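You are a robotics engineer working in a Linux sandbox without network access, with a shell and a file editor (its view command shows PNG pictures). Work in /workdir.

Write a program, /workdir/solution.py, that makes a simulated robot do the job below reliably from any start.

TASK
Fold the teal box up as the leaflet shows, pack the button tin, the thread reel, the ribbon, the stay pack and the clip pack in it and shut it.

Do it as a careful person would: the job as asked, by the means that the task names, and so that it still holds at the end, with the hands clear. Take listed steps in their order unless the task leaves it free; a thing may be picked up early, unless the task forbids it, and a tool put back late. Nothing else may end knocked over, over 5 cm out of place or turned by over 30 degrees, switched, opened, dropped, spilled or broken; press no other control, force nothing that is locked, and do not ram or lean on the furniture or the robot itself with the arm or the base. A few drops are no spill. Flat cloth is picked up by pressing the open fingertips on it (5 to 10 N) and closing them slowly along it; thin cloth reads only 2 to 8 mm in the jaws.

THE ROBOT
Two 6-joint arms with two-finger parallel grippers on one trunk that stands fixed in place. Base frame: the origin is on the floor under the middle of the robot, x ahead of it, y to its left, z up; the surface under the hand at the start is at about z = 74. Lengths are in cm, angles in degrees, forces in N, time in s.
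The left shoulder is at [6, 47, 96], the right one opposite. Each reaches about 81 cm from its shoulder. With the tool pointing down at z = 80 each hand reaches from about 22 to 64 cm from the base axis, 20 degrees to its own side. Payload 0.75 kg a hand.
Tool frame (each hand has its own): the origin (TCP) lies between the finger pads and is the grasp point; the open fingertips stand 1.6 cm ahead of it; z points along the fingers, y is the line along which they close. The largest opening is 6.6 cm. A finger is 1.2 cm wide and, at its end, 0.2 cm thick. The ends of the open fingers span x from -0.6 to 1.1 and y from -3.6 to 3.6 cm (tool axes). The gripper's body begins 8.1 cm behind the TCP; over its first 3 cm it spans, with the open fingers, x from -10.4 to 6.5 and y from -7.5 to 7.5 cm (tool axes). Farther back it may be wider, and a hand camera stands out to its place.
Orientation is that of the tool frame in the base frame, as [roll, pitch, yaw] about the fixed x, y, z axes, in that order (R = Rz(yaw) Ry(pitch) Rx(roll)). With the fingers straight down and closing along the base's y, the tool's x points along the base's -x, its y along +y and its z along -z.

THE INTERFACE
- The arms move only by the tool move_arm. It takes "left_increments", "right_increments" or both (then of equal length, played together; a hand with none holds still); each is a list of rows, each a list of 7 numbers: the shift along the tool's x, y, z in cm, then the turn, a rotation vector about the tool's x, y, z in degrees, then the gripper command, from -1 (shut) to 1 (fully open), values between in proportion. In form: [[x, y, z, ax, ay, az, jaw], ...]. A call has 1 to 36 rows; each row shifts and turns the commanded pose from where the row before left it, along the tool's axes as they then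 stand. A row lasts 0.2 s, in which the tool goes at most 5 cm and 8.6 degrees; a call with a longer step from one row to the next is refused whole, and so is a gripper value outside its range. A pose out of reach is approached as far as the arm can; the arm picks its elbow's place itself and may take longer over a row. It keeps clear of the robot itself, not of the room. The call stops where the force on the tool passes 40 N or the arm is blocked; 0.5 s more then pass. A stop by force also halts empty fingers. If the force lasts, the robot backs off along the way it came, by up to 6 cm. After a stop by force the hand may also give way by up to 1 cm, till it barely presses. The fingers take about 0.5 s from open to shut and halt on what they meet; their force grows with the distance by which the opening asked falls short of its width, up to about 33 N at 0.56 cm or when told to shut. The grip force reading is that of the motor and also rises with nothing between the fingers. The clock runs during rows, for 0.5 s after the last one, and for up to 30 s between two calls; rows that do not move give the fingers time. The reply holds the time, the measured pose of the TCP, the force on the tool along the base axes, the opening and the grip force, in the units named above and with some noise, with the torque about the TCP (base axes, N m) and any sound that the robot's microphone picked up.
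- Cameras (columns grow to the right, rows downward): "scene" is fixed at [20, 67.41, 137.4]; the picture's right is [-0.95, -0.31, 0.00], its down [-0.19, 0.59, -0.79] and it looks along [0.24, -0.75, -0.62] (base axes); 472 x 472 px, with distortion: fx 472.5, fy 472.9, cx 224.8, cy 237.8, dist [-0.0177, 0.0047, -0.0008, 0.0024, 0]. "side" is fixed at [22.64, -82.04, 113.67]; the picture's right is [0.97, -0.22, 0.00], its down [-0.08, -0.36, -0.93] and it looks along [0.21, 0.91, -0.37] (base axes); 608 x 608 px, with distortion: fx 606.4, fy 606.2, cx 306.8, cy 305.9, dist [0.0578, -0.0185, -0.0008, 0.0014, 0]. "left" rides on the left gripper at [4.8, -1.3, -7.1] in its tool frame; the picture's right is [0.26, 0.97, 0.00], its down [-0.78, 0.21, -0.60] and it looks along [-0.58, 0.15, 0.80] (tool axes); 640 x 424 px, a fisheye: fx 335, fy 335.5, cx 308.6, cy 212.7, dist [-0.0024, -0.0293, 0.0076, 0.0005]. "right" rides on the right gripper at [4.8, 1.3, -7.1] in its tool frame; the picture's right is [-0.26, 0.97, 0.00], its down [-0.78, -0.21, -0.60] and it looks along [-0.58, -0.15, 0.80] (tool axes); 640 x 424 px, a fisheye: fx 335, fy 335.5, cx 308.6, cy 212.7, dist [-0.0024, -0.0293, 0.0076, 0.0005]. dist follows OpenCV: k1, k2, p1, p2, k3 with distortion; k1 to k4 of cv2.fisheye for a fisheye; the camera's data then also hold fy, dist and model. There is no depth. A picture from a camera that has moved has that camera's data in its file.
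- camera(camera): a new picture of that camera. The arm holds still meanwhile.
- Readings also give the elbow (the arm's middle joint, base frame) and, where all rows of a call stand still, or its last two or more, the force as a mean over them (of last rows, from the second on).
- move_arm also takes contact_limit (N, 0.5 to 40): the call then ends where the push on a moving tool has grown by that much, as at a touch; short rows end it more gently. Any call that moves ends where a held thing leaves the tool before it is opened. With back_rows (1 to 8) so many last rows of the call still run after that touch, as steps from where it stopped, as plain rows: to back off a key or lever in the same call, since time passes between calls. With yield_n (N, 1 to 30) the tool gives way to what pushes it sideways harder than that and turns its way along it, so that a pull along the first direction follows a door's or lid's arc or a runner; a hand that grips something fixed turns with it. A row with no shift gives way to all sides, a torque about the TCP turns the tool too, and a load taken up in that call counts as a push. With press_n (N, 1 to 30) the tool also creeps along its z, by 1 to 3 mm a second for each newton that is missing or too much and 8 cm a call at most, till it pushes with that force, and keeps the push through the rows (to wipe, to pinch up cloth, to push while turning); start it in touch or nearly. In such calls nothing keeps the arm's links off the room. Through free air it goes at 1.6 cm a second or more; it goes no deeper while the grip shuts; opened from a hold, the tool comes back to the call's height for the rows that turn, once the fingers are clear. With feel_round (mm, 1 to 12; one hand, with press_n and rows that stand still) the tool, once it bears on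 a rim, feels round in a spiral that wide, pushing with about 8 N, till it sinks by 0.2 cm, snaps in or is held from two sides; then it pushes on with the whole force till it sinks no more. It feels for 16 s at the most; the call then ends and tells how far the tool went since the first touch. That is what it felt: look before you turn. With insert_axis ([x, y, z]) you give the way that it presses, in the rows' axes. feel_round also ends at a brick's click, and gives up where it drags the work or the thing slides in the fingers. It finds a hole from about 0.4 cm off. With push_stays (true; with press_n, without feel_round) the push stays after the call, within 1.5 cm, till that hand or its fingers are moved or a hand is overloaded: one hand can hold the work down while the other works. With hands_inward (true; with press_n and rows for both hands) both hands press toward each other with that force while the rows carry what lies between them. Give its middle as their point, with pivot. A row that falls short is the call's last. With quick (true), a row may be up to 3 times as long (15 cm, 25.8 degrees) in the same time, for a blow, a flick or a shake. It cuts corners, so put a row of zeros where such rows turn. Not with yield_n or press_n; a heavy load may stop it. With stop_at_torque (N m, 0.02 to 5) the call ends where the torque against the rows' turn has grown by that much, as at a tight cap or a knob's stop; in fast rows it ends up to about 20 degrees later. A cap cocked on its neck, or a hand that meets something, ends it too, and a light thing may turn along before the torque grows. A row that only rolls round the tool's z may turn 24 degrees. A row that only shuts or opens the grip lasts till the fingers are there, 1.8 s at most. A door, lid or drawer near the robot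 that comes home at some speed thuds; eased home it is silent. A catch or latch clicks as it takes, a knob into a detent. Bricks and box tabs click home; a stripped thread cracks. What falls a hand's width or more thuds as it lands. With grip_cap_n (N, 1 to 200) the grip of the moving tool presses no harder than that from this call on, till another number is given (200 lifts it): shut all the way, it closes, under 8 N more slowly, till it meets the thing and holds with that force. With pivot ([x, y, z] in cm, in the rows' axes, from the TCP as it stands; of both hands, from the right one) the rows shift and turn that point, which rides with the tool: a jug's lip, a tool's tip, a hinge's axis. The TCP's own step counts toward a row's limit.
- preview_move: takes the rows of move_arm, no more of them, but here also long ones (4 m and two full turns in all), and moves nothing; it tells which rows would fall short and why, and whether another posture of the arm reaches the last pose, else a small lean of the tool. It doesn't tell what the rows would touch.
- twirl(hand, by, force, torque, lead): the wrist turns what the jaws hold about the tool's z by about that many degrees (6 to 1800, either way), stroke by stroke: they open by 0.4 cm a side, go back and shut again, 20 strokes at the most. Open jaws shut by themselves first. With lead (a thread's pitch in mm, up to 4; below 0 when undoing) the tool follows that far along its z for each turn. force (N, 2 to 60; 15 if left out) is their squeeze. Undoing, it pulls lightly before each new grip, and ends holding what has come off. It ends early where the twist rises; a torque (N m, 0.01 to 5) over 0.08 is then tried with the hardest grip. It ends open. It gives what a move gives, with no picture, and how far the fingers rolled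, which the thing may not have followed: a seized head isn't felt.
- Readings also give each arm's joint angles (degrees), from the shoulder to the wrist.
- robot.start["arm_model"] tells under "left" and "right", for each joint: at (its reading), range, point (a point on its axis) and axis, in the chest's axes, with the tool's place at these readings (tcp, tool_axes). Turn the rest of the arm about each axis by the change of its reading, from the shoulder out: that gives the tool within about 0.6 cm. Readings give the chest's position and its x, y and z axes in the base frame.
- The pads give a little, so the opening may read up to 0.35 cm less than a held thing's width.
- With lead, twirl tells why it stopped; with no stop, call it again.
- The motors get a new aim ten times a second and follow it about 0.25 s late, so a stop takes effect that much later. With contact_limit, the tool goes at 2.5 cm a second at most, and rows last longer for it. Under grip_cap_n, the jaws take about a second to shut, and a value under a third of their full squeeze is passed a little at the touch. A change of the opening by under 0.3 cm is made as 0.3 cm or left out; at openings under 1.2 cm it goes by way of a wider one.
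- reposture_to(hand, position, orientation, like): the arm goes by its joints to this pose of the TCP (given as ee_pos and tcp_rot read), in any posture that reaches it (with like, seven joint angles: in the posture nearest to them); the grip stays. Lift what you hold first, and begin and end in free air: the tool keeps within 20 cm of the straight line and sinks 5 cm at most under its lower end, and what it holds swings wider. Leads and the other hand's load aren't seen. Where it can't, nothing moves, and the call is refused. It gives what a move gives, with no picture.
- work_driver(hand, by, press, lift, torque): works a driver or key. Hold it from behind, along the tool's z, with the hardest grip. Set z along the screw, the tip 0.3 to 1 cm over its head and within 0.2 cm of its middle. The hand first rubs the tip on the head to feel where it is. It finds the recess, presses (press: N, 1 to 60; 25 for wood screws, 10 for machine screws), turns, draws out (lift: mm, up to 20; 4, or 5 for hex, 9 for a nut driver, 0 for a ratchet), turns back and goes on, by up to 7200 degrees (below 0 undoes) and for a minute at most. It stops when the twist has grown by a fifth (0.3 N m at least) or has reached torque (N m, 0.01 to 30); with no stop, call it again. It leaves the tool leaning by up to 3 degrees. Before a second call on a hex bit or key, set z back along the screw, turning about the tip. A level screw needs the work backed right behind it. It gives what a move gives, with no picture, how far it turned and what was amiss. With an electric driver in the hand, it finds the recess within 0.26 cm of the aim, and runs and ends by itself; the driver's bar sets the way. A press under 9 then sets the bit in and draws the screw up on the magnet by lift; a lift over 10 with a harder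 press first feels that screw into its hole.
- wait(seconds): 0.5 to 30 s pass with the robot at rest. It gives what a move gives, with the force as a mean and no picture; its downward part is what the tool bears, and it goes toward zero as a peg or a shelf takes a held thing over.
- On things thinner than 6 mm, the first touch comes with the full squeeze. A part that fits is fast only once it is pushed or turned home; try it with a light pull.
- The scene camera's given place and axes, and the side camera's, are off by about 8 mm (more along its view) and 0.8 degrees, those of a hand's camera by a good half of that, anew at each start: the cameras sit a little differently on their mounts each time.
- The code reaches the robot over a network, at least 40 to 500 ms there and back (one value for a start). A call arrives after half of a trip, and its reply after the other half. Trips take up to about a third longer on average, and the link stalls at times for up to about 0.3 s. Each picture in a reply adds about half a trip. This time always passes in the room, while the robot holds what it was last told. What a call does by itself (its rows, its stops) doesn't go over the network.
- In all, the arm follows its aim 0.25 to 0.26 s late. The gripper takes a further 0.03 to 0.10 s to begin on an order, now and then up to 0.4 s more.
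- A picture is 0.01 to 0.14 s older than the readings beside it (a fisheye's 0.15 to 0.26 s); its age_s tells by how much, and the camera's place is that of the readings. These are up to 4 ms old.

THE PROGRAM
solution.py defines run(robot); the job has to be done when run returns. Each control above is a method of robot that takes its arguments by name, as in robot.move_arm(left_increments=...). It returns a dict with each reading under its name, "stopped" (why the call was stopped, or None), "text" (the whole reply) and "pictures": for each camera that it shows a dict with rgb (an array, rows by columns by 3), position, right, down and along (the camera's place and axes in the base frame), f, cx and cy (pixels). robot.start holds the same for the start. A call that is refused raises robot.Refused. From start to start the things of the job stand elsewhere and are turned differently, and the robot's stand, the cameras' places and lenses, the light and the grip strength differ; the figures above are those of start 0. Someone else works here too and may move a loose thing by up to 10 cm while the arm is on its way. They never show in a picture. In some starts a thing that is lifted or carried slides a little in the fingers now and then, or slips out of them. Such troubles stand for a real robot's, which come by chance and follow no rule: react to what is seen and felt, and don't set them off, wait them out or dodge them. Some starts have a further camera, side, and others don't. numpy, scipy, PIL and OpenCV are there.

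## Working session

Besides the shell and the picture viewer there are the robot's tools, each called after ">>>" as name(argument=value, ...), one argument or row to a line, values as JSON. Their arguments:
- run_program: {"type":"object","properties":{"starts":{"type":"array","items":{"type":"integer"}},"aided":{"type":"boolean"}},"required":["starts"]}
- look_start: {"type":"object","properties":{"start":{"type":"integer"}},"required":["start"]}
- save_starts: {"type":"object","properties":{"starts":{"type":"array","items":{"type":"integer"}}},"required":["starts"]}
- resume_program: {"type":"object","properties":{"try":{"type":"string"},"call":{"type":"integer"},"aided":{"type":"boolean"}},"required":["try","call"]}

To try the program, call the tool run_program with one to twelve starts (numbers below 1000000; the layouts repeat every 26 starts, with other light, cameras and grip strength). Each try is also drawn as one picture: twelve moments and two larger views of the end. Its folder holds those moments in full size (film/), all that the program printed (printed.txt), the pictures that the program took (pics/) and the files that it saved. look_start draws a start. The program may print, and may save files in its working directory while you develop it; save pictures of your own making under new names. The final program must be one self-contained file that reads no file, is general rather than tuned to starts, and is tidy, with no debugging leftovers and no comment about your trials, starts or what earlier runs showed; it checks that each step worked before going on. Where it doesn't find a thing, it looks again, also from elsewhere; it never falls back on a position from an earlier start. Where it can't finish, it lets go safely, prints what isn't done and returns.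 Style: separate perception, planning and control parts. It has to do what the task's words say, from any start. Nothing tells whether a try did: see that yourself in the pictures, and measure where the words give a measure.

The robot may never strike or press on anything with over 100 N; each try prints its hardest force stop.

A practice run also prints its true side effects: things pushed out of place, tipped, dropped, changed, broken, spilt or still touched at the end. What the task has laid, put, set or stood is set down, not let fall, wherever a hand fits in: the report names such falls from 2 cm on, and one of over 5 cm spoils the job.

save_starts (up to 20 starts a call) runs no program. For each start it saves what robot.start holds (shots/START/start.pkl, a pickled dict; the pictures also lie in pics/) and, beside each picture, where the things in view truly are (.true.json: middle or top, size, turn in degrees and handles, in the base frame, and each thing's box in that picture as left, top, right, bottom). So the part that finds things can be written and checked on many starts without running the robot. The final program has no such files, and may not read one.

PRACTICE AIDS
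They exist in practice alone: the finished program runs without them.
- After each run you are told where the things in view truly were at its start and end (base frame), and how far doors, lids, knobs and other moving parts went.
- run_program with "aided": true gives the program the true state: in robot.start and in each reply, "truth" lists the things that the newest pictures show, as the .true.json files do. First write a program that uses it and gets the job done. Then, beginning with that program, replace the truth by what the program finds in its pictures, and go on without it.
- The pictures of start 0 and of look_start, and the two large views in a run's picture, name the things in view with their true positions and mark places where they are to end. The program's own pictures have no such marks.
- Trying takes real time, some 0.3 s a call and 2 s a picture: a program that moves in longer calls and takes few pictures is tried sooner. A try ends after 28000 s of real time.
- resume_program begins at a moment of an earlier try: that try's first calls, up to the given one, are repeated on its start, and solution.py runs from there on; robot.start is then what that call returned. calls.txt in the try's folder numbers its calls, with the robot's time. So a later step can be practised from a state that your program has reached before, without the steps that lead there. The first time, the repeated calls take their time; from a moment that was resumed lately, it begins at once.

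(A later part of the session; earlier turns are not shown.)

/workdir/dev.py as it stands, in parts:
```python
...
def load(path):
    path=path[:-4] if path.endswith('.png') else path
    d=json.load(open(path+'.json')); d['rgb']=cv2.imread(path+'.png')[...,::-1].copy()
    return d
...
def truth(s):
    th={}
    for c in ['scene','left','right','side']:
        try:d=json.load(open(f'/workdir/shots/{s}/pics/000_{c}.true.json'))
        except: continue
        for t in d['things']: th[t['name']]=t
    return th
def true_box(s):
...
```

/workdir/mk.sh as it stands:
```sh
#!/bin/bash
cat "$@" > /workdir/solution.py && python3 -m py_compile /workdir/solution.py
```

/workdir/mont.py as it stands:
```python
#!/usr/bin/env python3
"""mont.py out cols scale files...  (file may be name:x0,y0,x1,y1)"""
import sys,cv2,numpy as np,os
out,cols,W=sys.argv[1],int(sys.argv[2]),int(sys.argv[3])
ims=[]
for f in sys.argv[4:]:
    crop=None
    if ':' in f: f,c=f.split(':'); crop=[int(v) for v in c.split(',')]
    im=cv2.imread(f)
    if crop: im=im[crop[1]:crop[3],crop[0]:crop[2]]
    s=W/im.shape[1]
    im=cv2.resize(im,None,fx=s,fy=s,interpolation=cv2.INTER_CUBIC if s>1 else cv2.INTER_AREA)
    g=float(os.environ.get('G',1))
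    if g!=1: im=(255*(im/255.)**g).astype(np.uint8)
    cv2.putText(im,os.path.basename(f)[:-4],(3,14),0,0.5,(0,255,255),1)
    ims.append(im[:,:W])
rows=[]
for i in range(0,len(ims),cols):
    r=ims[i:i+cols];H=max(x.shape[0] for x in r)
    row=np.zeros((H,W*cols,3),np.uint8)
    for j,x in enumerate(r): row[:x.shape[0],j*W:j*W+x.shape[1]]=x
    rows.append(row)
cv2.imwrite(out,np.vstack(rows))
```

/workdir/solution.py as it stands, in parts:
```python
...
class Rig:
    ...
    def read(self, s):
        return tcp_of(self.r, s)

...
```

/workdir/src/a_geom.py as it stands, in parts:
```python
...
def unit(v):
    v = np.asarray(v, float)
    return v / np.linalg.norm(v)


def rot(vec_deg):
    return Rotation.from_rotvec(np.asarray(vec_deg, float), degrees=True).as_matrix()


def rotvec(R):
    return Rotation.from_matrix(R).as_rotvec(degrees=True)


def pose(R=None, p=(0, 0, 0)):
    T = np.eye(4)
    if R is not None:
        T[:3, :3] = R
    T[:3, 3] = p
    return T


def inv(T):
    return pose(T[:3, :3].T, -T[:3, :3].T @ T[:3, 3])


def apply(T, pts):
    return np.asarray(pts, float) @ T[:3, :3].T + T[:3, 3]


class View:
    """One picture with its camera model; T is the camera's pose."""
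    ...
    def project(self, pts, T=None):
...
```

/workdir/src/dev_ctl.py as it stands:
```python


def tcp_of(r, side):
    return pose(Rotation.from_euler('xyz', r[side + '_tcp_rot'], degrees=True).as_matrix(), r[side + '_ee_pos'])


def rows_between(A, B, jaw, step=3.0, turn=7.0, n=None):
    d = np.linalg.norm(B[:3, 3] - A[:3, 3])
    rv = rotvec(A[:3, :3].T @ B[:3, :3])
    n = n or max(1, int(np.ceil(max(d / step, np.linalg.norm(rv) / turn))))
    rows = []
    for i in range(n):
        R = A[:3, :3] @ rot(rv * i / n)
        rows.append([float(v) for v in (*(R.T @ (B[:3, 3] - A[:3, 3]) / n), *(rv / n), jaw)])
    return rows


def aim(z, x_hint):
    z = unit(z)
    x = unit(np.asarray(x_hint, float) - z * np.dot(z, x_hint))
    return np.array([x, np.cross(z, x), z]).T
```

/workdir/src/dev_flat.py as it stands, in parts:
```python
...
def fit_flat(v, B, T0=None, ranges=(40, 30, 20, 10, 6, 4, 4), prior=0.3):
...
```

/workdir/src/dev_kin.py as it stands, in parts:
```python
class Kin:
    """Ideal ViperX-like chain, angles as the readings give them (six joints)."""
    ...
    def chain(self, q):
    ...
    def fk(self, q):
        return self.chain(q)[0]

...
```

```bash
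cd /workdir; python3 - <<'EOF'
from dev import *
exec(open('src/dev_kin.py').read())
o=pickle.load(open(sorted(glob.glob('runs/*/fr.pkl'))[-1],'rb'))
for k in range(4):
    K=Kin(o[28*k][0]);E=[];Tq=[]
    for s,q,qr,d,F,tq in o[28*k:28*k+28]:
        T,ax,pt=K.chain(qr)
        tau=np.array([np.cross(ax[j],(T[:3,3]-pt[j])/100)@F+ax[j]@tq for j in range(6)])
        E.append(np.radians(qr-q));Tq.append(tau)
    E=np.array(E);Tq=np.array(Tq)
    print([ (round(float(np.polyfit(E[:,j],Tq[:,j],1)[0]),1),round(float(np.corrcoef(E[:,j],Tq[:,j])[0,1]),2)) for j in range(6)],Tq.mean(0),Tq.std(0))
EOF
```

```text
[(2.3, 0.02), (169.5, 0.94), (212.2, 0.85), (-1.0, -0.32), (65.1, 0.47), (1.8, 0.41)] [ 0.03  0.87  0.48  0.01  0.13 -0.  ] [0.32 2.27 1.67 0.04 0.71 0.06]
[(30.6, 0.37), (91.8, 0.76), (264.8, 0.87), (4.0, 0.27), (172.6, 0.75), (2.2, 0.18)] [ 0.03  0.42 -0.33 -0.   -0.36  0.  ] [0.24 1.23 1.84 0.08 1.11 0.06]
[(41.0, 0.31), (130.5, 0.96), (182.5, 0.83), (-1.7, -0.45), (83.7, 0.52), (1.5, 0.33)] [-0.03  0.49  0.48  0.01  0.2   0.  ] [0.45 1.86 1.44 0.05 0.8  0.07]
[(-9.2, -0.11), (120.4, 0.93), (198.4, 0.84), (3.9, 0.23), (59.2, 0.44), (4.3, 0.36)] [-0.04  0.48  0.04  0.02 -0.05  0.02] [0.27 1.57 1.41 0.09 0.73 0.07]
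```

```bash
cd /workdir; cat > t_outline3.py <<'EOF'
from dev import *
for f in ('dev_ctl','dev_kin','dev_flat'): exec(open(f'src/{f}.py').read())
segs=[(a,b) for a,b in zip(HALF,HALF[1:]) if a and b]
I=[];U=[]
for k,(a,b) in enumerate(segs):
  for m in (1,-1):
    L=np.linalg.norm(np.array(b)-a)
    for t in np.arange(0.3,L-0.2,0.3): I.append(k);U.append(t/L)
I=np.array(I);U=np.array(U)
obs=[]
data=pickle.load(open('v/cal.pkl','rb'))
vs=[(d[0],true_box(1)) for s in data for d in data[s]]+[(View(load(f'shots/{s}/pics/000_left.png')),true_box(s)) for s in range(26)]
for v,B in vs:
    T,i=fit_flat(v,B,ranges=(40,30,20,10,6,6,6))
    Wl=apply(inv(B),i['W']);idx=np.array([np.argmin(np.linalg.norm(FP-w,axis=1)) for w in Wl])
    obs.append([v,inv(B)@T,idx,i['tg'],i['nn']])
n=len(segs);g=np.zeros(2*n)
def r1(o,x,g):
    v,T,idx,tg,nn=o
    P=FP[idx]+FN[idx]*(g[2*I[idx]]*(1-U[idx])+g[2*I[idx]+1]*U[idx])[:,None]
    return ((v.project(P,T@pose(rot(x[3:]),x[:3]))-tg)*nn).sum(1)
X=np.zeros((len(obs),6))
sig=np.full(2*n,0.3);sig[[8,9,14,15,20,21]]=0.004;sig[[0,1]]=0.3
for it in range(6):
    A=np.diag(1/sig**2);b=A@g;bl=[]
    for o,x in zip(obs,X):
        r=r1(o,x,g);w=1/np.sqrt(1+(r/0.5)**2)
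        Jx=np.array([(r1(o,x+1e-4*d,g)-r)/1e-4 for d in np.eye(6)]).T*w[:,None]
        Jg=np.array([(r1(o,x,g+1e-4*d)-r)/1e-4 for d in np.eye(2*n)]).T*w[:,None];r=r*w
        Hi=np.linalg.inv(Jx.T@Jx+1e-3*np.eye(6));A+=Jg.T@Jg-Jg.T@Jx@Hi@Jx.T@Jg;b+=Jg.T@r-Jg.T@Jx@Hi@Jx.T@r;bl.append((Hi,Jx,Jg,r))
    dg=-np.linalg.solve(A,b);g+=dg
    for k,(Hi,Jx,Jg,r) in enumerate(bl): X[k]-=Hi@Jx.T@(r+Jg@dg)
print(np.array([np.median(abs(b[3])) for b in bl]))
for k,(a,b) in enumerate(segs):
    d=unit(np.array(b)-a);nn=np.array([d[1],-d[0]]);print(k,a+nn*g[2*k],b+nn*g[2*k+1])
EOF
python3 t_outline3.py
```

```text
[0.12 0.13 0.17 0.17 0.2  0.2  0.12 0.14 0.15 0.16 0.16 0.12 0.23 0.23 0.12 0.16 0.11 0.13 0.16 0.15 0.09 0.16 0.09 0.1  0.11 0.09 0.14 0.14 0.11 0.14 0.14
 0.13 0.17 0.17 0.14 0.1  0.1  0.14 0.13 0.12 0.12 0.12 0.11 0.15 0.1  0.14 0.14 0.12 0.14 0.16 0.13 0.14 0.14 0.15]
0 [  0.   -17.06] [  3.2  -17.07]
1 [  4.   -17.37] [  6.7  -17.36]
2 [  7.5  -17.05] [  9.1  -17.04]
3 [  9.12 -17.  ] [  9.37 -13.19]
4 [ 10.   -13.05] [ 12.95 -13.05]
5 [ 13.   -13.06] [ 13.99 -11.06]
6 [ 13.98 -11.05] [13.97 -7.6 ]
7 [14.16 -7.2 ] [14.15  7.2 ]
8 [13.93  7.6 ] [13.94 10.45]
9 [13.98 10.45] [12.96 12.45]
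10 [12.95 12.45] [10.   12.45]
11 [10.7  13.42] [11.75 14.66]
12 [11.75 14.67] [12.84 16.67]
13 [12.87 16.7 ] [12.85 24.25]
14 [12.77 24.23] [ 9.43 25.55]
15 [ 8.58 26.71] [ 7.51 30.  ]
16 [ 7.45 29.94] [ 0.   29.98]
```

```bash
cd /workdir; python3 - <<'EOF'
s=open('src/dev_flat.py').read()
a=s.index('HALF =');b=s.index('SLOT =')
s=s[:a]+'''HALF = [(0, -17.06), (3.2, -17.06), None, (4.0, -17.36), (6.7, -17.36), None, (7.5, -17.05), (9.11, -17.05), (9.37, -13.2), None,
        (10.0, -13.05), (13.0, -13.05), (13.98, -11.05), (13.97, -7.6), None, (14.16, -7.2), (14.16, 7.2), None,
        (13.94, 7.6), (13.96, 10.45), (12.96, 12.45), (10.0, 12.45), None, (10.7, 13.42), (11.75, 14.67), (12.86, 16.7), (12.84, 24.23), (9.43, 25.55), None,
        (8.58, 26.7), (7.5, 29.96), (0, 29.97)]
'''+s[b:]
s+='''

def finger_lines(w):
    P, D, O = [], [], []
    for m in (1, -1):
        p1, p2 = np.array([0.852, m * w / 2, 1.6]), np.array([-0.133, m * w / 2, 1.6])
        for a, d, us, o in ((p1 + [0, m * 0.21, 0], np.array([0.207, m * 0.415, -1]), np.arange(0.3, 3.0, 0.15), [1, m, 0.5]),
                            (p2, p1 - p2, np.arange(0.15, 0.86, 0.07), [0, -m, 1]),
                            (p2, np.array([-0.345, m * 0.092, -1]), np.arange(0.3, 4.0, 0.2), [-1, -m, 0])):
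            for u in us:
                P.append(a + d * u); D.append(d); O.append(o)
    return np.array(P), np.array(D), np.array(O, float)


def fit_mount(v, C, w):
    P, D, O = finger_lines(w)
    x = np.zeros(6)
    for rng in (40, 25, 12, 6, 3):
        T = C @ pose(rot(x[3:]), x[:3])
        px = v.project(P, T); tt = v.project(P + 0.01 * D, T) - px; tt /= np.linalg.norm(tt, axis=1, keepdims=True)
        n = np.c_[-tt[:, 1], tt[:, 0]]; o = v.project(P + 0.01 * O, T) - px; n *= np.sign((n * o).sum(1))[:, None]
        s = np.arange(-rng - 3, rng + 3.01, 0.5); S = px[:, None] + s[None, :, None] * n[:, None]
        pr = map_coordinates(v.rgb[..., 1].astype(np.float32), [S[..., 1], S[..., 0]], order=1, mode='nearest')
        gr = pr[:, 8:-4] + pr[:, 7:-5] - pr[:, 5:-7] - pr[:, 4:-8]; gr = gr * (pr[:, :-12] < 0.7 * pr[:, 12:]) * (pr[:, :-12] < 85)
        k = gr.argmax(1); i = np.arange(len(P)); ok = (gr[i, k] > 25) & (k > 1) & (k < gr.shape[1] - 2)
        kk = np.clip(k, 2, gr.shape[1] - 3); w_ = np.stack([gr[i, kk + j] for j in range(-2, 3)], 1); w_ = np.maximum(w_ - 0.6 * w_.max(1, keepdims=True), 0) + 1e-6
        tg = px + (s[kk + 6] + 0.5 * (w_ * np.arange(-2, 3)).sum(1) / w_.sum(1))[:, None] * n
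        r = least_squares(lambda x: np.r_[((v.project(P, C @ pose(rot(x[3:]), x[:3])) - tg) * n).sum(1)[ok], x / np.array([.4, .4, .6, .3, .3, .3])], x, loss='soft_l1', f_scale=rng / 5)
        x = r.x
    return C @ pose(rot(x[3:]), x[:3]), np.median(np.abs(r.fun)), ok.sum()
'''
open('src/dev_flat.py','w').write(s)
EOF
cat > src/dev_rig.py <<'EOF'


import pickle
LOG = []
BAND = np.array([0.13, 0.68, 0.35, 0.15, 0.25, 0.15])
ABBR = {'left side': 'LS', 'right side': 'RS', 'left front ear': 'LFE', 'right front ear': 'RFE', 'left back ear': 'LBE', 'right back ear': 'RBE',
        'front wall': 'FW', 'wall top': 'WT', 'inner wall': 'IW', 'back wall': 'BW', 'lid': 'LID', 'left lid wing': 'LW', 'right lid wing': 'RW', 'lid flap': 'FL'}


def tool(az, tilt, roll=0):
    """Tool pointing to azimuth az, tilted from straight down; roll 0 has the camera underneath/behind."""
    return rot([0, 0, az]) @ rot([0, 180 - tilt, 0]) @ rot([0, 0, roll])


def tip_at(R, p, off=(0.36, 0, 1.6)):
    return pose(R, np.asarray(p, float) - R @ np.asarray(off, float))


class Arm:
    def __init__(self, rig, side):
        self.rig, self.side, self.kin = rig, side, Kin(side)
        self.dq = np.zeros(6)
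        self.mount = None
        self.cmd = self.raw()
        self.goal = self.q()
        self.lead = np.zeros(6)
        self.bias = np.zeros(6)
        self.jaw = rig.r[side + '_width'] / 3.3 - 1

    def raw(self):
        return tcp_of(self.rig.r, self.side)

    def q(self):
        """True joint angles."""
        q = np.delete(self.rig.r[self.side + '_joint angles'], 2)
        T0, ax, pt = self.kin.chain(q)
        T = self.raw()
        J = np.c_[np.cross(ax, T0[:3, 3] - pt) * np.pi / 180 / 0.02, ax / 0.05].T
        e = np.r_[(T[:3, 3] - T0[:3, 3]) / 0.02, rotvec(T[:3, :3] @ T0[:3, :3].T) / 0.05]
        return q + np.linalg.solve(J.T @ J + np.eye(6) / 0.04**2, J.T @ e) + self.dq

    def now(self):
        return self.kin.fk(self.q())

    def ik(self, T, near=None):
        q = self.kin.ik(T, self.goal if near is None else near)
        if q is None:
            raise ValueError('out of reach %s %s' % (self.side, T[:3, 3]))
        return q

    def line(self, Ts, step=1.5, turn=6.0):
        qs, A, q = [], self.kin.fk(self.goal), self.goal
        for B in Ts:
            rv = rotvec(A[:3, :3].T @ B[:3, :3])
            n = max(1, int(np.ceil(max(np.linalg.norm(B[:3, 3] - A[:3, 3]) / step, np.linalg.norm(rv) / turn) - 1e-6)))
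            for i in range(1, n + 1):
                q = self.ik(pose(A[:3, :3] @ rot(rv * i / n), A[:3, 3] + (B[:3, 3] - A[:3, 3]) * i / n), q)
                qs.append(q)
            A = B
        return qs

    def swing(self, T, step=3.0, turn=6.0):
        q1 = self.kin.ik(T)
        n = 1
        while True:
            qs = [self.goal + (q1 - self.goal) * i / n for i in range(n + 1)]
            P = [self.kin.fk(q) for q in qs]
            worst = max(max(np.linalg.norm(b[:3, 3] - a[:3, 3]) / step, np.linalg.norm(rotvec(a[:3, :3].T @ b[:3, :3])) / turn) for a, b in zip(P, P[1:]))
            if worst <= 1:
                return qs[1:]
            n = max(n + 1, int(n * worst))

    def rows(self, qs, jaw=None):
        out = []
        jaws = np.broadcast_to(self.jaw if jaw is None else jaw, len(qs))
        for q, j in zip(qs, jaws):
            self.lead = np.clip(self.lead + (q - self.goal) / 0.15, -1, 1)
            self.goal = q
            B = self.kin.fk(q - self.dq + self.lead * BAND - self.bias)
            D = inv(self.cmd) @ B
            rv = rotvec(D[:3, :3])
            k = min(1, 8.5 / (np.linalg.norm(rv) + 1e-9), 4.9 / (np.linalg.norm(D[:3, 3]) + 1e-9))
            out.append([float(v) for v in (*D[:3, 3] * k, *rv * k, j)])
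            self.cmd = self.cmd @ pose(rot(rv * k), D[:3, 3] * k)
            self.jaw = float(j)
        return out

    def run(self, qs, jaw=None, hold=0, **kw):
        return self.rig.play({self.side: self.rows(list(qs) + [qs[-1]] * hold, jaw)}, **kw)

    def to(self, Ts, jaw=None, step=1.5, turn=6.0, hold=0, **kw):
        return self.run(self.line(Ts if isinstance(Ts, list) else [Ts], step, turn), jaw, hold, **kw)

    def fly(self, T, jaw=None):
        self.run(self.swing(T), jaw, hold=1)
        self.learn()

    def learn(self):
        self.bias += 0.6 * np.clip(self.q() - self.goal, -1, 1) * (np.abs(self.lead) > 0.99)

    def settle(self, tol=0.12, tries=3):
        for _ in range(tries):
            want = self.goal
            if np.linalg.norm(self.now()[:3, 3] - self.kin.fk(want)[:3, 3]) < tol:
                break
            self.learn()
            self.goal = self.q()
            self.run([want])

    def sync(self):
        T = self.raw()
        rpy = Rotation.from_matrix(T[:3, :3]).as_euler('xyz', degrees=True)
        self.rig.r = self.rig.robot.reposture_to(hand=self.side, position=[float(v) for v in T[:3, 3]], orientation=[float(v) for v in rpy], like=list(self.rig.r[self.side + '_joint angles']))
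        self.cmd = T
        self.goal = self.q()

    def err(self):
        return self.now()[:3, 3] - self.kin.fk(self.goal)[:3, 3]


class Rig:
    def __init__(self, robot):
        np.set_printoptions(precision=2, suppress=True, linewidth=200)
        self.robot = robot
        self.r = robot.start
        self.arm = {s: Arm(self, s) for s in ('left', 'right')}
        self.L, self.R = self.arm['left'], self.arm['right']
        self.calls = 0

    def play(self, rows, **kw):
        n = max(len(v) for v in rows.values())
        for s in rows:
            rows[s] += [[0, 0, 0, 0, 0, 0, self.arm[s].jaw]] * (n - len(rows[s]))
        for i in range(0, n, 36):
            self.r = r = self.robot.move_arm(**{s + '_increments': v[i:i + 36] for s, v in rows.items()}, **kw)
            self.calls += 1
            extra = [l for l in r['text'].split('\n') if not l.startswith(('t:', 'left_', 'right_', 'chest', 'left joints', 'right joints', 'truth'))]
            if extra:
                print('   !!', r['t'], extra)
            if r['stopped'] or 'out of reach' in r['text']:
                for s in rows:
                    a = self.arm[s]
                    a.cmd, a.goal = a.raw(), a.q()
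                    a.lead *= 0
                return False
        for s in rows:
            a = self.arm[s]
            LOG.append(('move', s, a.goal.copy(), a.q(), a.lead.copy(), a.bias.copy(), a.cmd.copy(), r['t']))
        return True

    def snap(self, cam):
        r = self.robot.camera(camera=cam)
        self.calls += 1
        LOG.append(('pic', cam, r['pictures'][cam], {k: v for k, v in self.r.items() if k != 'pictures'}, r.get('truth')))
        if 'truth' in r:
            self.r['truth'] = r['truth']
        v = View(r['pictures'][cam])
        if cam in self.arm:
            a = self.arm[cam]
            v.C = inv(a.raw()) @ v.T
            v.q = a.q() - a.dq
            if a.mount is not None:
                v.T = a.now() @ a.mount
        return v

    def things(self):
        t = self.r['truth']
        return {x['name']: x for x in (t['things'] if isinstance(t, dict) else t)}

    def box(self):
        th = self.things()
        b = th['teal box']
        return pose(rot([0, 0, b['yaw']]), [*b['centre'][:2], 74])

    def say(self, tag, a=None):
        th = self.things()
        b = th.get('teal box', {})
        ang = ' '.join('%s%.0f' % (ABBR[n[9:]], t['now']) for n, t in th.items() if n[9:] in ABBR and abs(t['now']) > 0.5)
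        more = '' if a is None else 'tip %s err %s w %.2f' % (apply(inv(self.B) @ a.now(), [0.36, 0, 1.6]), self.B[:3, :3].T @ a.err(), self.r[a.side + '_width'])
        print('%s t%.0f' % (tag, self.r['t']), more, '| box', b.get('centre'), b.get('yaw'), b.get('tilt'), '|', ang)

    def calibrate(self, B):
        self.B = B
        for s, sg in (('left', 1), ('right', -1)):
            self.arm[s].sync()
        for s, sg in (('left', 1), ('right', -1)):
            a = self.arm[s]
            obs = []
            for az, tilt, roll, p in ((-50, 25, 0, (34, 6, 90)), (-25, 30, 60, (33, 3, 87)), (-85, 35, -60, (42, 8, 86))):
                a.fly(pose(tool(az * sg, tilt, roll * sg), [p[0], p[1] * sg + 2, p[2]]), 1)
                v = self.snap(s)
                if a.mount is None:
                    a.mount, e, n = fit_mount(v, v.C, 6.6)
                    v.T = a.now() @ a.mount
                T, i = fit_flat(v, B)
                obs.append((v, i))
            def res(x):
                return np.concatenate([((v.project(i['W'], a.kin.fk(v.q + x) @ a.mount) - i['tg']) * i['nn']).sum(1) / 3 for v, i in obs] + [x / [0.7, 0.7, 0.7, 2, 1.5, 3]])
            r = least_squares(res, np.zeros(6))
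            a.goal = a.goal + r.x
            a.dq = r.x
            print(s, 'dq', a.dq, 'rms', 3 * np.sqrt((r.fun**2).mean()), [i['n'] for v, i in obs], 'bias', a.bias)
            if s == 'left':
                a.fly(pose(tool(-50, 25, 0), [30, 26, 92]))
            else:
                a.fly(pose(tool(50, 25, 0), [32, -18, 92]))

    def save(self):
        pickle.dump(LOG, open('log.pkl', 'wb'))
EOF
cat > exp/e5.py <<'EOF'
def run(robot):
    g = Rig(robot)
    try:
        work(g)
    finally:
        g.save()

def work(g):
    L, R = g.L, g.R
    B = pose(rot([0, 0, -2.05]), [39.87, 4.3, 74])
    g.calibrate(B)
    print('dq', L.dq.tolist(), R.dq.tolist(), L.mount.round(4).tolist(), R.mount.round(4).tolist())
    at = lambda Rm, p, off=(0.36, 0, 1.6): B @ tip_at(Rm, p, off)
    # right holds the lid, left scoops the tuck flap
    Rr = tool(70, 45, 0)
    R.fly(at(Rr, (0, 10, 5)), -1); g.say('R above', R)
    for z in (2, 1, 0.5, 0, -0.5, -1):
        R.to(at(Rr, (0, 10, z)), step=0.7); g.say('R down %.1f' % z, R)
    Rl = tool(-90, 45, 90)
    off = (0.36, -3.3, 1.6) if (Rl @ [0, -1, 0])[2] < 0 else (0.36, 3.3, 1.6)
    L.fly(at(Rl, (0, 32, 5), off), 1); g.say('L above', L)
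    for z in (1.5, 0.5, 0, -0.4):
        L.to(at(Rl, (0, 32, z), off), step=0.7); g.say('L down %.1f %s' % (z, apply(inv(B) @ L.now(), off)), L)
    g.snap('left')
    for y in (31, 30, 29.5, 29, 28.5, 28, 27.5):
        L.to(at(Rl, (0, y, -0.4), off), step=0.5); g.say('L y %.1f %s' % (y, apply(inv(B) @ L.now(), off)), L)
    g.snap('left')
    for z in (0.5, 1.2, 2):
        L.to(at(Rl, (0, 27.5, z), off), step=0.5); g.say('L z %.1f %s' % (z, apply(inv(B) @ L.now(), off)), L)
    g.snap('left'); g.snap('scene')
EOF
./mk.sh src/a_geom.py src/dev_ctl.py src/dev_kin.py src/dev_flat.py src/dev_rig.py exp/e5.py; python3 -c "
from dev import *
B=true_box(1);print(B[:3,3],rotvec(B[:3,:3]))"
```

```text
[39.86  4.31 74.  ] [ 0.    0.   -2.07]
```

>>> run_program(
  starts=[1],
  aided=true,
)

```text
start 1: the program ran to its end; ended at 68 s after 43 calls; force stops 1, the hardest at 40 N; side effects: trim box back is still touched; picture: runs/007_start1/film.png
truly, at the start (base frame, cm): teal box middle [39.9, 4.3, 74.1], turned -2.0 degrees; button tin middle [37.5, -25.6, 75.9], turned -111.0 degrees; teal box inside top [39.9, 4.5, 74.3], turned -2.0 degrees; thread reel middle [34.4, -33.7, 76.3], turned -111.0 degrees; ribbon middle [45.5, -28.7, 75.7], turned -111.0 degrees; stay pack middle [42.6, -36.6, 75.8], turned -21.0 degrees; clip pack middle [52.6, -33.8, 75.9], turned -111.0 degrees; teal box left front ear middle [27.6, -5.4, 74.1], turned to -0.0 degrees (shut 90.0, open 0.0); teal box left side middle [28.0, 4.7, 74.1], turned to 0.0 degrees (shut 90.0, open 0.0); teal box front wall middle [39.5, -5.6, 74.1], turned to -0.0 degrees (shut 90.0, open 0.0); teal box wall top middle [39.4, -8.2, 74.1], turned to -0.0 degrees (shut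 90.0, open 0.0); teal box inner wall middle [39.3, -10.7, 74.1], turned to 0.0 degrees (shut 90.0, open 0.0); teal box left back ear middle [28.3, 14.6, 74.1], turned to 0.0 degrees (shut 90.0, open 0.0); trim board middle [44.0, -32.6, 74.4], turned -111.0 degrees; teal box back wall middle [40.2, 14.2, 74.1], turned to -0.0 degrees (shut 90.0, open 0.0); teal box right front ear middle [51.4, -6.3, 74.1], turned to -0.0 degrees (shut 90.0, open 0.0)
truly, at the end (base frame, cm): teal box middle [40.1, 3.0, 74.2], turned -1.0 degrees; button tin middle [37.5, -25.6, 75.9], turned -111.0 degrees; teal box inside top [40.1, 3.1, 74.3], turned -1.0 degrees; thread reel middle [34.4, -33.7, 76.3], turned -111.0 degrees; ribbon middle [45.5, -28.7, 75.7], turned -111.0 degrees; stay pack middle [42.6, -36.6, 75.8], turned -21.0 degrees; clip pack middle [52.6, -33.8, 75.9], turned -111.0 degrees; teal box back wall middle [40.3, 12.9, 74.1], turned to -0.0 degrees (shut 90.0, open 0.0); teal box lid flap middle [40.8, 31.2, 74.2], turned to -0.0 degrees (shut 90.0, open 0.0); teal box lid middle [40.5, 22.3, 74.2], turned to 0.0 degrees (shut 90.0, open 0.0); teal box left back ear middle [28.4, 13.1, 74.2], turned to 0.1 degrees (shut 90.0, open 0.0); teal box right back ear middle [52.2, 12.6, 74.2], turned to 0.1 degrees (shut 90.0, open 0.0); teal box left lid wing middle [29.6, 22.8, 74.2], turned to 0.0 degrees (shut 90.0, open 0.0); teal box right lid wing middle [51.5, 22.3, 74.2], turned to 0.0 degrees (shut 90.0, open 0.0); teal box left side middle [28.2, 3.2, 74.2], turned to 0.0 degrees (shut 90.0, open 0.0); teal box right side middle [52.0, 2.7, 74.2], turned to 0.0 degrees (shut 90.0, open 0.0)
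truly, parts that move: teal box left front ear turns from 90 (shut) to 0 (open) degrees: -0 at the start, -0 to -0 on the way, -0 at the end; teal box left side turns from 90 (shut) to 0 (open) degrees: 0 at the start, 0 to 0 on the way, 0 at the end; teal box front wall turns from 90 (shut) to 0 (open) degrees: -0 at the start, -0 to -0 on the way, 0 at the end; teal box wall top turns from 90 (shut) to 0 (open) degrees: -0 at the start, -0 to -0 on the way, -0 at the end; teal box inner wall turns from 90 (shut) to 0 (open) degrees: 0 at the start, 0 to 0 on the way, 0 at the end; teal box left back ear turns from 90 (shut) to 0 (open) degrees: 0 at the start, 0 to 0.1 on the way, 0.1 at the end; teal box back wall turns from 90 (shut) to 0 (open) degrees: -0 at the start, -0 to -0 on the way, -0 at the end; teal box right front ear turns from 90 (shut) to 0 (open) degrees: -0 at the start, -0 to -0 on the way, -0 at the end
0.5 t36 tip [-0.01 10.24  0.84] err [-0.02  0.23  0.34] w 0.00 | box [40.0, 4.5, 74.2] -2.0 0 | 
R down 0.0 t37 tip [ 0.14 10.42  0.84] err [0.13 0.4  0.82] w 0.00 | box [40.0, 4.5, 74.1] -2.0 0 | 
R down -0.5 t38 tip [ 0.21 10.58  0.83] err [0.19 0.55 1.31] w 0.00 | box [40.0, 4.5, 74.1] -2.0 0 | 
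R down -1.0 t39 tip [ 0.39 10.78  0.82] err [0.36 0.74 1.79] w 0.00 | box [40.0, 4.5, 74.1] -2.0 0 | 
L above t48 tip [-0.04 29.71  7.2 ] err [-0.03  0.04 -0.13] w 6.60 | box [40.0, 4.5, 74.1] -2.0 0 | 
L down 1.5 [ 0.   32.07  1.47] t50 tip [ 0.   29.74  3.8 ] err [-0.    0.07 -0.03] w 6.60 | box [40.0, 4.5, 74.1] -2.0 0 | 
L down 0.5 [ 0.04 32.07  0.48] t51 tip [ 0.04 29.74  2.81] err [ 0.04  0.07 -0.02] w 6.60 | box [40.0, 4.5, 74.1] -2.0 0 | 
L down 0.0 [ 0.08 32.14  0.18] t52 tip [ 0.09 29.81  2.51] err [0.09 0.15 0.18] w 6.50 | box [40.0, 4.5, 74.1] -2.0 0 | 
L down -0.4 [ 0.1  32.19  0.1 ] t54 tip [ 0.13 29.86  2.44] err [0.12 0.19 0.51] w 6.40 | box [40.0, 4.5, 74.1] -2.0 0 | 
L y 31.0 [ 0.1  32.13  0.13] t55 tip [ 0.21 29.8   2.47] err [0.19 1.13 0.53] w 6.44 | box [40.0, 4.5, 74.1] -2.0 0 | 
L y 30.0 [ 0.13 32.08  0.14] t57 tip [ 0.31 29.75  2.47] err [0.27 2.06 0.54] w 6.50 | box [40.0, 4.5, 74.1] -2.0 0 | 
L y 29.5 [ 0.23 32.01  0.16] t58 tip [ 0.46 29.68  2.49] err [0.4  2.48 0.56] w 6.50 | box [40.0, 4.5, 74.1] -2.0 0 | 
L y 29.0 [ 0.49 31.71  0.17] t59 tip [ 0.71 29.38  2.49] err [0.64 2.68 0.57] w 6.53 | box [40.0, 4.5, 74.1] -2.0 0 | 
L y 28.5 [ 0.64 31.47  0.18] t60 tip [ 0.87 29.14  2.51] err [0.79 2.93 0.58] w 6.53 | box [40.0, 4.5, 74.1] -2.0 0 | 
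L y 28.0 [ 0.82 31.16  0.18] t61 tip [ 1.05 28.82  2.5 ] err [0.95 3.11 0.58] w 6.53 | box [40.0, 4.5, 74.1] -2.0 0 | 
L y 27.5 [ 0.92 30.95  0.18] t62 tip [ 1.16 28.61  2.5 ] err [1.06 3.4  0.57] w 6.53 | box [40.0, 4.5, 74.1] -2.0 0 | 
   !! 63.4 ['stops so far: 1, the hardest at 40 N', 'stopped in row 2 (left hand): the force on the tool passed its limit at 40 N (the readings are from after the stop); the commanded pose is now the measured one']
L z 0.5 [ 1.1  30.32  0.24] t63 tip [ 1.25 27.97  2.56] err [0. 0. 0.] w 6.60 | box [40.1, 3.0, 74.2] -1.0 0 | 
   !! 65.6 ['stops so far: 1, the hardest at 40 N']
L z 1.2 [ 0.25 27.44  1.59] t66 tip [ 0.25 25.1   3.92] err [ 0.24 -0.08  0.38] w 6.60 | box [40.1, 3.0, 74.2] -1.0 0 | 
   !! 66.7 ['stops so far: 1, the hardest at 40 N']
L z 2.0 [ 0.16 27.43  2.31] t67 tip [ 0.16 25.09  4.64] err [ 0.14 -0.08  0.3 ] w 6.60 | box [40.1, 3.0, 74.2] -1.0 0 |
```

```bash
cd /workdir; head -8 runs/007_start1/printed.txt | cut -c1-700; python3 - <<'EOF'
from dev import *
L=pickle.load(open('runs/007_start1/log.pkl','rb'))
for e in L:
    if e[0]=='move' and e[7]<36: print(e[1],e[2].round(0),'e',e[3]-e[2],'lead',e[4].round(0),'bias',e[5])
EOF
```

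```text
left dq [ 0.06 -0.06 -0.04  0.08  0.03 -2.76] rms 0.5510056341900942 [204, 169, 143] bias [-0.14  1.05  0.29  0.17  0.09 -0.27]
right dq [-0.39 -0.18  0.37  1.3  -0.85  1.43] rms 0.6045765900866696 [252, 239, 175] bias [-0.03  1.02  0.08 -0.04 -0.07 -0.06]
dq [0.057707094272042465, -0.06087347604728859, -0.037290304956016276, 0.07824968258783684, 0.031022813372780095, -2.758519206905738] [-0.3874546983969731, -0.18464542358293146, 0.36630944729906517, 1.299467489972946, -0.8474978754639495, 1.4263189985479359] [[0.2591, -0.7769, -0.5739, 4.5398], [0.9659, 0.2084, 0.1539, -0.5631], [0.0, -0.5941, 0.8044, -6.0429], [0.0, 0.0, 0.0, 1.0]] [[-0.257, -0.7752, -0.577, 4.5711], [0.9664, -0.2064, -0.1531, 1.7366], [-0.0004, -0.597, 0.8022, -7.0121], [0.0, 0.0, 0.0, 1.0]]
R above t32 tip [-0.23  9.77  4.59] err [-0.23 -0.21 -0.4 ] w 0.00 | box [39.9, 4.3, 74.1] -2.0 0 | 
R down 2.0 t34 tip [-0.21  9.94  1.79] err [-0.21 -0.06 -0.21] w 0.00 | box [39.9, 4.3, 74.1] -2.0 0 | 
R down 1.0 t35 tip [-0.16  9.97  0.82] err [-0.16 -0.02 -0.17] w 0.00 | box [39.9, 4.3, 74.1] -2.0 0 | 
R down 0.5 t36 tip [-0.01 10.24  0.84] err [-0.02  0.23  0.34] w 0.00 | box [40.0, 4.5, 74.2] -2.0 0 | 
R down 0.0 t37 tip [ 0.14 10.42  0.84] err [0.13 0.4  0.82] w 0.00 | box [40.0, 4.5, 74.1] -2.0 0 | 
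left [ 55.  15. 105.  -4.  35.   8.] e [-0.07  0.88  0.71 -0.   -0.05 -0.23] lead [-1. -1.  1. -1. -1. -1.] bias [0. 0. 0. 0. 0. 0.]
left [ 65.  23. 102. -33.  36.   3.] e [-0.08  0.5  -0.16  0.06  0.2  -0.15] lead [ 1.  1. -1. -1.  1. -1.] bias [-0.04  0.53  0.42 -0.   -0.03 -0.14]
left [ 36.  27.  99.  44.  38. -21.] e [-0.08  0.37 -0.07  0.22 -0.   -0.07] lead [-1.  1. -1.  1.  1. -1.] bias [-0.09  0.83  0.33  0.04  0.09 -0.23]
left [ 38. -14. 137.   9.  33. -19.] e [ 0.07 -0.64 -0.07 -0.18  0.05  0.13] lead [ 1. -1.  1. -1. -1.  1.] bias [-0.14  1.05  0.29  0.17  0.09 -0.27]
right [58. 21. 96. -6. 38. 12.] e [ 0.23  1.    0.15 -0.01  0.09  0.  ] lead [ 1.  1. -1. -1. -1. -1.] bias [0. 0. 0. 0. 0. 0.]
right [ 67.  29.  92. -31.  41.   2.] e [-0.08  0.5   0.31 -0.07  0.08  0.21] lead [ 1.  1. -1. -1.  1. -1.] bias [ 0.14  0.6   0.09 -0.01  0.06  0.  ]
right [ 40.  31.  92.  41.  38. -13.] e [-0.2   0.21 -0.32  0.01 -0.29 -0.33] lead [-1.  1. -1.  1. -1. -1.] bias [ 0.09  0.9   0.27 -0.05  0.1   0.13]
right [ 48.  -2. 124.   2.  33.  -4.] e [-0.08 -0.04  0.05  0.25  0.27 -0.  ] lead [ 1. -1.  1. -1. -1.  1.] bias [-0.03  1.02  0.08 -0.04 -0.07 -0.06]
right [ 59.  56.  59.  18.  21. -24.] e [ 0.1  -0.01  0.51 -0.37  0.19  0.13] lead [ 1.  1. -1.  1. -1. -1.] bias [-0.08  1.    0.11  0.11  0.1  -0.07]
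right [ 59.  60.  59.  21.  18. -27.] e [ 0.11 -0.    0.35  0.33 -0.08 -0.47] lead [ 1.  1. -1.  1. -1. -1.] bias [-0.02  0.99  0.41 -0.11  0.21  0.01]
right [ 59.  61.  58.  22.  17. -28.] e [ 0.09  0.09  0.02 -0.1   0.2  -0.08] lead [ 1.  1. -1.  1. -1. -1.] bias [-0.02  0.99  0.41 -0.11  0.21  0.01]
right [ 59.  62.  58.  23.  17. -28.] e [ 0.12 -0.08 -0.37 -0.2   0.05  0.1 ] lead [ 1.  1. -1.  1. -1. -1.] bias [-0.02  0.99  0.41 -0.11  0.21  0.01]
```

```bash
cd /workdir; python3 - <<'EOF'
s=open('src/dev_rig.py').read()
s=s.replace("BAND = np.array([0.13, 0.68, 0.35, 0.15, 0.25, 0.15])\n","""LAG = np.array([[0, 0, 0.12, 0], [0.1, 1.0, 0.3, 0.45], [0, 0.25, 0.3, 0.1], [0, 0.1, 0.15, 0], [0, 0.1, 0.22, 0], [0, 0, 0.2, 0]])
LAG_SD = np.array([[.08, 0, .06, 0], [.25, .25, .15, .2], [.2, .2, .12, .12], [.1, .2, .1, .1], [.1, .15, .1, .1], [.1, 0, .1, 0]])
CAL = {1: ([0.058, -0.061, -0.037, 0.078, 0.031, -2.759], [-0.387, -0.185, 0.366, 1.299, -0.847, 1.426],
           [[0.2591, -0.7769, -0.5739, 4.5398], [0.9659, 0.2084, 0.1539, -0.5631], [0.0, -0.5941, 0.8044, -6.0429], [0.0, 0.0, 0.0, 1.0]],
           [[-0.257, -0.7752, -0.577, 4.5711], [0.9664, -0.2064, -0.1531, 1.7366], [-0.0004, -0.597, 0.8022, -7.0121], [0.0, 0.0, 0.0, 1.0]])}
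""")
s=s.replace("        self.bias = np.zeros(6)\n","        self.lag = LAG.copy()\n        self.cov = np.array([np.diag(v**2) for v in LAG_SD])\n        self.bias = np.zeros(6)\n")
s=s.replace("B = self.kin.fk(q - self.dq + self.lead * BAND - self.bias)","self.off = (self.lag * self.features(q)).sum(1) + self.bias\n            B = self.kin.fk(q - self.dq - self.off)")
s=s.replace("""        self.bias += 0.6 * np.clip(self.q() - self.goal, -1, 1) * (np.abs(self.lead) > 0.99)
""","""        F, e = self.features(self.goal), self.q() - self.goal
        LOG.append(('lag', self.side, F, e + self.off, self.goal.copy()))
        for j in np.flatnonzero(np.abs(self.lead) > 0.99):
            Pf = self.cov[j] @ F[j]
            k = Pf / (F[j] @ Pf + 0.12**2)
            self.lag[j] += k * np.clip(e[j], -1, 1)
            self.cov[j] += np.diag(LAG_SD[j]**2) * 0.03 - np.outer(k, Pf)

    def features(self, q):
        T, ax, pt = self.kin.chain(q)
        mid = np.array([(pt[1] + pt[2]) / 2, (pt[2] + pt[3]) / 2, pt[3] + 8 * T[:3, 2]])
        m = np.array([[0, 0, 0], [.8, .9, 1], [0, .9, 1], [0, 0, 1], [0, 0, 1], [0, 0, 0]])
        g = np.array([(np.cross(mid - pt[j], [0, 0, -1]) @ ax[j]) @ m[j] for j in range(6)]) / [1, 90, 45, 6, 6, 1]
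        return np.c_[np.ones(6), g, -self.lead, -self.lead * np.abs(g)]
""")
s=s.replace("    def save(self):","""    def preset(self, B, k, sync=True):
        self.B = B
        for a, dq, m in zip((self.L, self.R), CAL[k][:2], CAL[k][2:]):
            a.dq = np.array(dq); a.mount = np.array(m); a.goal = a.q()
            if sync:
                a.sync()

    def save(self):""")
s=s.replace("'left joints', 'right joints', 'truth'","'left joints', 'right joints', 'truth', 'stops so far'")
s+='''

def run(robot):
    g = Rig(robot)
    try:
        work(g)
    except Exception:
        import traceback
        print(traceback.format_exc()[-600:])
    finally:
        g.save()
'''
open('src/dev_rig.py','w').write(s)
EOF
cat > exp/e5.py <<'EOF'

def work(g):
    L, R = g.L, g.R
    B = pose(rot([0, 0, -2.07]), [39.86, 4.31, 74])
    g.preset(B, 1)
    at = lambda Rm, p, off=(0.36, 0, 1.6): B @ tip_at(Rm, p, off)
    L.fly(pose(tool(-50, 25, 0), [36, 30, 92]))
    Rr = tool(70, 40, 0)
    R.fly(at(Rr, (0, 10, 5)), -1)
    R.to([at(Rr, (0, 10, 1)), at(Rr, (0, 10, -0.5))], step=0.7); g.say('R down', R)
    Rl = tool(-90, 45, 90)
    off = (0.36, -3.3, 1.6) if (Rl @ [0, -1, 0])[2] < 0 else (0.36, 3.3, 1.6)
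    say = lambda t: g.say('%s %s' % (t, apply(inv(B) @ L.now(), off)))
    L.fly(at(Rl, (0, 31.2, 5), off), 1)
    L.to(at(Rl, (0, 31.2, 0.8), off), step=0.7); L.learn()
    L.to(at(Rl, (0, 31.0, 0.27), off), step=0.3); say('hover')
    for y in (30.5, 30, 29.6, 29.2):
        L.to(at(Rl, (0, y, 0.27), off), step=0.3); say('y %.1f' % y)
    for a in (10, 20, 30, 45, 60):
        r = 2.7
        L.to(at(Rl, (0, 26.5 + r * np.cos(np.radians(a)), 0.27 + r * np.sin(np.radians(a))), off), step=0.3); say('a %.1f' % a)
    g.snap('left'); g.snap('scene')
    L.to(at(Rl, (0, 31, 2.5), off)); say('back')
    g.r = g.robot.wait(seconds=3); say('later')
EOF
cat > mke.sh <<'EOF'
#!/bin/bash
cd /workdir; ./mk.sh src/a_geom.py src/dev_ctl.py src/dev_kin.py src/dev_flat.py src/dev_rig.py "$@"
EOF
chmod +x mke.sh; ./mke.sh exp/e5.py
```

```text
(no output)
```

>>> run_program(
  starts=[1],
  aided=true,
)

```text
start 1: the program ran to its end; ended at 43 s after 22 calls; force stops 0; side effects: trim box back is still touched; picture: runs/008_start1/film.png
truly, at the start (base frame, cm): teal box middle [39.9, 4.3, 74.1], turned -2.0 degrees; button tin middle [37.5, -25.6, 75.9], turned -111.0 degrees; teal box inside top [39.9, 4.5, 74.3], turned -2.0 degrees; thread reel middle [34.4, -33.7, 76.3], turned -111.0 degrees; ribbon middle [45.5, -28.7, 75.7], turned -111.0 degrees; stay pack middle [42.6, -36.6, 75.8], turned -21.0 degrees; clip pack middle [52.6, -33.8, 75.9], turned -111.0 degrees; teal box left front ear middle [27.6, -5.4, 74.1], turned to -0.0 degrees (shut 90.0, open 0.0); teal box left side middle [28.0, 4.7, 74.1], turned to 0.0 degrees (shut 90.0, open 0.0); teal box front wall middle [39.5, -5.6, 74.1], turned to -0.0 degrees (shut 90.0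, open 0.0); teal box wall top middle [39.4, -8.2, 74.1], turned to -0.0 degrees (shut 90.0, open 0.0); teal box inner wall middle [39.3, -10.7, 74.1], turned to 0.0 degrees (shut 90.0, open 0.0); teal box left back ear middle [28.3, 14.6, 74.1], turned to 0.0 degrees (shut 90.0, open 0.0); trim board middle [44.0, -32.6, 74.4], turned -111.0 degrees; teal box back wall middle [40.2, 14.2, 74.1], turned to -0.0 degrees (shut 90.0, open 0.0); teal box right front ear middle [51.4, -6.3, 74.1], turned to -0.0 degrees (shut 90.0, open 0.0)
truly, at the end (base frame, cm): teal box middle [40.1, 4.7, 74.1], turned -3.0 degrees; button tin middle [37.5, -25.6, 75.9], turned -111.0 degrees; teal box inside top [40.1, 4.9, 74.3], turned -3.0 degrees; thread reel middle [34.4, -33.7, 76.3], turned -111.0 degrees; ribbon middle [45.5, -28.7, 75.7], turned -111.0 degrees; stay pack middle [42.6, -36.6, 75.8], turned -21.0 degrees; clip pack middle [52.6, -33.8, 75.9], turned -111.0 degrees; teal box back wall middle [40.6, 14.6, 74.1], turned to -0.0 degrees (shut 90.0, open 0.0); teal box lid flap middle [41.4, 33.0, 74.1], turned to -0.0 degrees (shut 90.0, open 0.0); teal box lid middle [41.0, 24.0, 74.1], turned to 0.0 degrees (shut 90.0, open 0.0); teal box left back ear middle [28.7, 15.1, 74.2], turned to 0.0 degrees (shut 90.0, open 0.0); teal box right back ear middle [52.4, 14.1, 74.2], turned to 0.0 degrees (shut 90.0, open 0.0); teal box left side middle [28.2, 5.2, 74.2], turned to 0.0 degrees (shut 90.0, open 0.0); teal box left lid wing middle [30.1, 24.8, 74.2], turned to 0.0 degrees (shut 90.0, open 0.0); teal box right side middle [52.0, 4.2, 74.2], turned to 0.0 degrees (shut 90.0, open 0.0); teal box right lid wing middle [51.9, 23.8, 74.2], turned to 0.0 degrees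 (shut 90.0, open 0.0)
truly, parts that move: teal box left front ear turns from 90 (shut) to 0 (open) degrees: -0 at the start, -0 to -0 on the way, -0 at the end; teal box left side turns from 90 (shut) to 0 (open) degrees: 0 at the start, 0 to 0 on the way, 0 at the end; teal box front wall turns from 90 (shut) to 0 (open) degrees: -0 at the start, -0 to -0 on the way, -0 at the end; teal box wall top turns from 90 (shut) to 0 (open) degrees: -0 at the start, -0 to -0 on the way, -0 at the end; teal box inner wall turns from 90 (shut) to 0 (open) degrees: 0 at the start, 0 to 0 on the way, 0 at the end; teal box left back ear turns from 90 (shut) to 0 (open) degrees: 0 at the start, 0 to 0 on the way, 0 at the end; teal box back wall turns from 90 (shut) to 0 (open) degrees: -0 at the start, -0 to -0 on the way, -0 at the end; teal box right front ear turns from 90 (shut) to 0 (open) degrees: -0 at the start, -0 to -0 on the way, -0 at the end
R down t13 tip [ 0.18 10.51  0.8 ] err [0.16 0.48 1.28] w 0.00 | box [40.1, 4.7, 74.1] -2.0 0 | 
hover [ 0.12 31.    0.23] t26  | box [40.1, 4.8, 74.1] -2.0 0 | 
y 30.5 [ 0.11 30.55  0.23] t27  | box [40.1, 4.8, 74.1] -2.0 0 | 
y 30.0 [ 0.21 30.53  0.2 ] t29  | box [40.1, 4.8, 74.1] -2.0 0 | 
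y 29.6 [ 0.31 30.54  0.2 ] t30  | box [40.1, 4.8, 74.1] -2.0 0 | 
y 29.2 [ 0.47 30.51  0.19] t31  | box [40.1, 4.7, 74.1] -3.0 0 | 
a 10.0 [ 0.34 30.48  0.52] t32  | box [40.1, 4.7, 74.1] -3.0 0 | LID1
a 20.0 [ 0.26 30.44  0.85] t33  | box [40.1, 4.7, 74.1] -3.0 0 | LID1
a 30.0 [-0.12 28.77  1.43] t34  | box [40.1, 4.7, 74.1] -3.0 0 | 
a 45.0 [-0.13 28.3   1.9 ] t36  | box [40.1, 4.7, 74.1] -3.0 0 | 
a 60.0 [-0.15 27.87  2.32] t37  | box [40.1, 4.7, 74.1] -3.0 0 | 
back [-0.07 30.93  2.35] t39  | box [40.1, 4.7, 74.1] -3.0 0 | 
later [-0.08 30.92  2.35] t43  | box [40.1, 4.7, 74.1] -3.0 0 |
```

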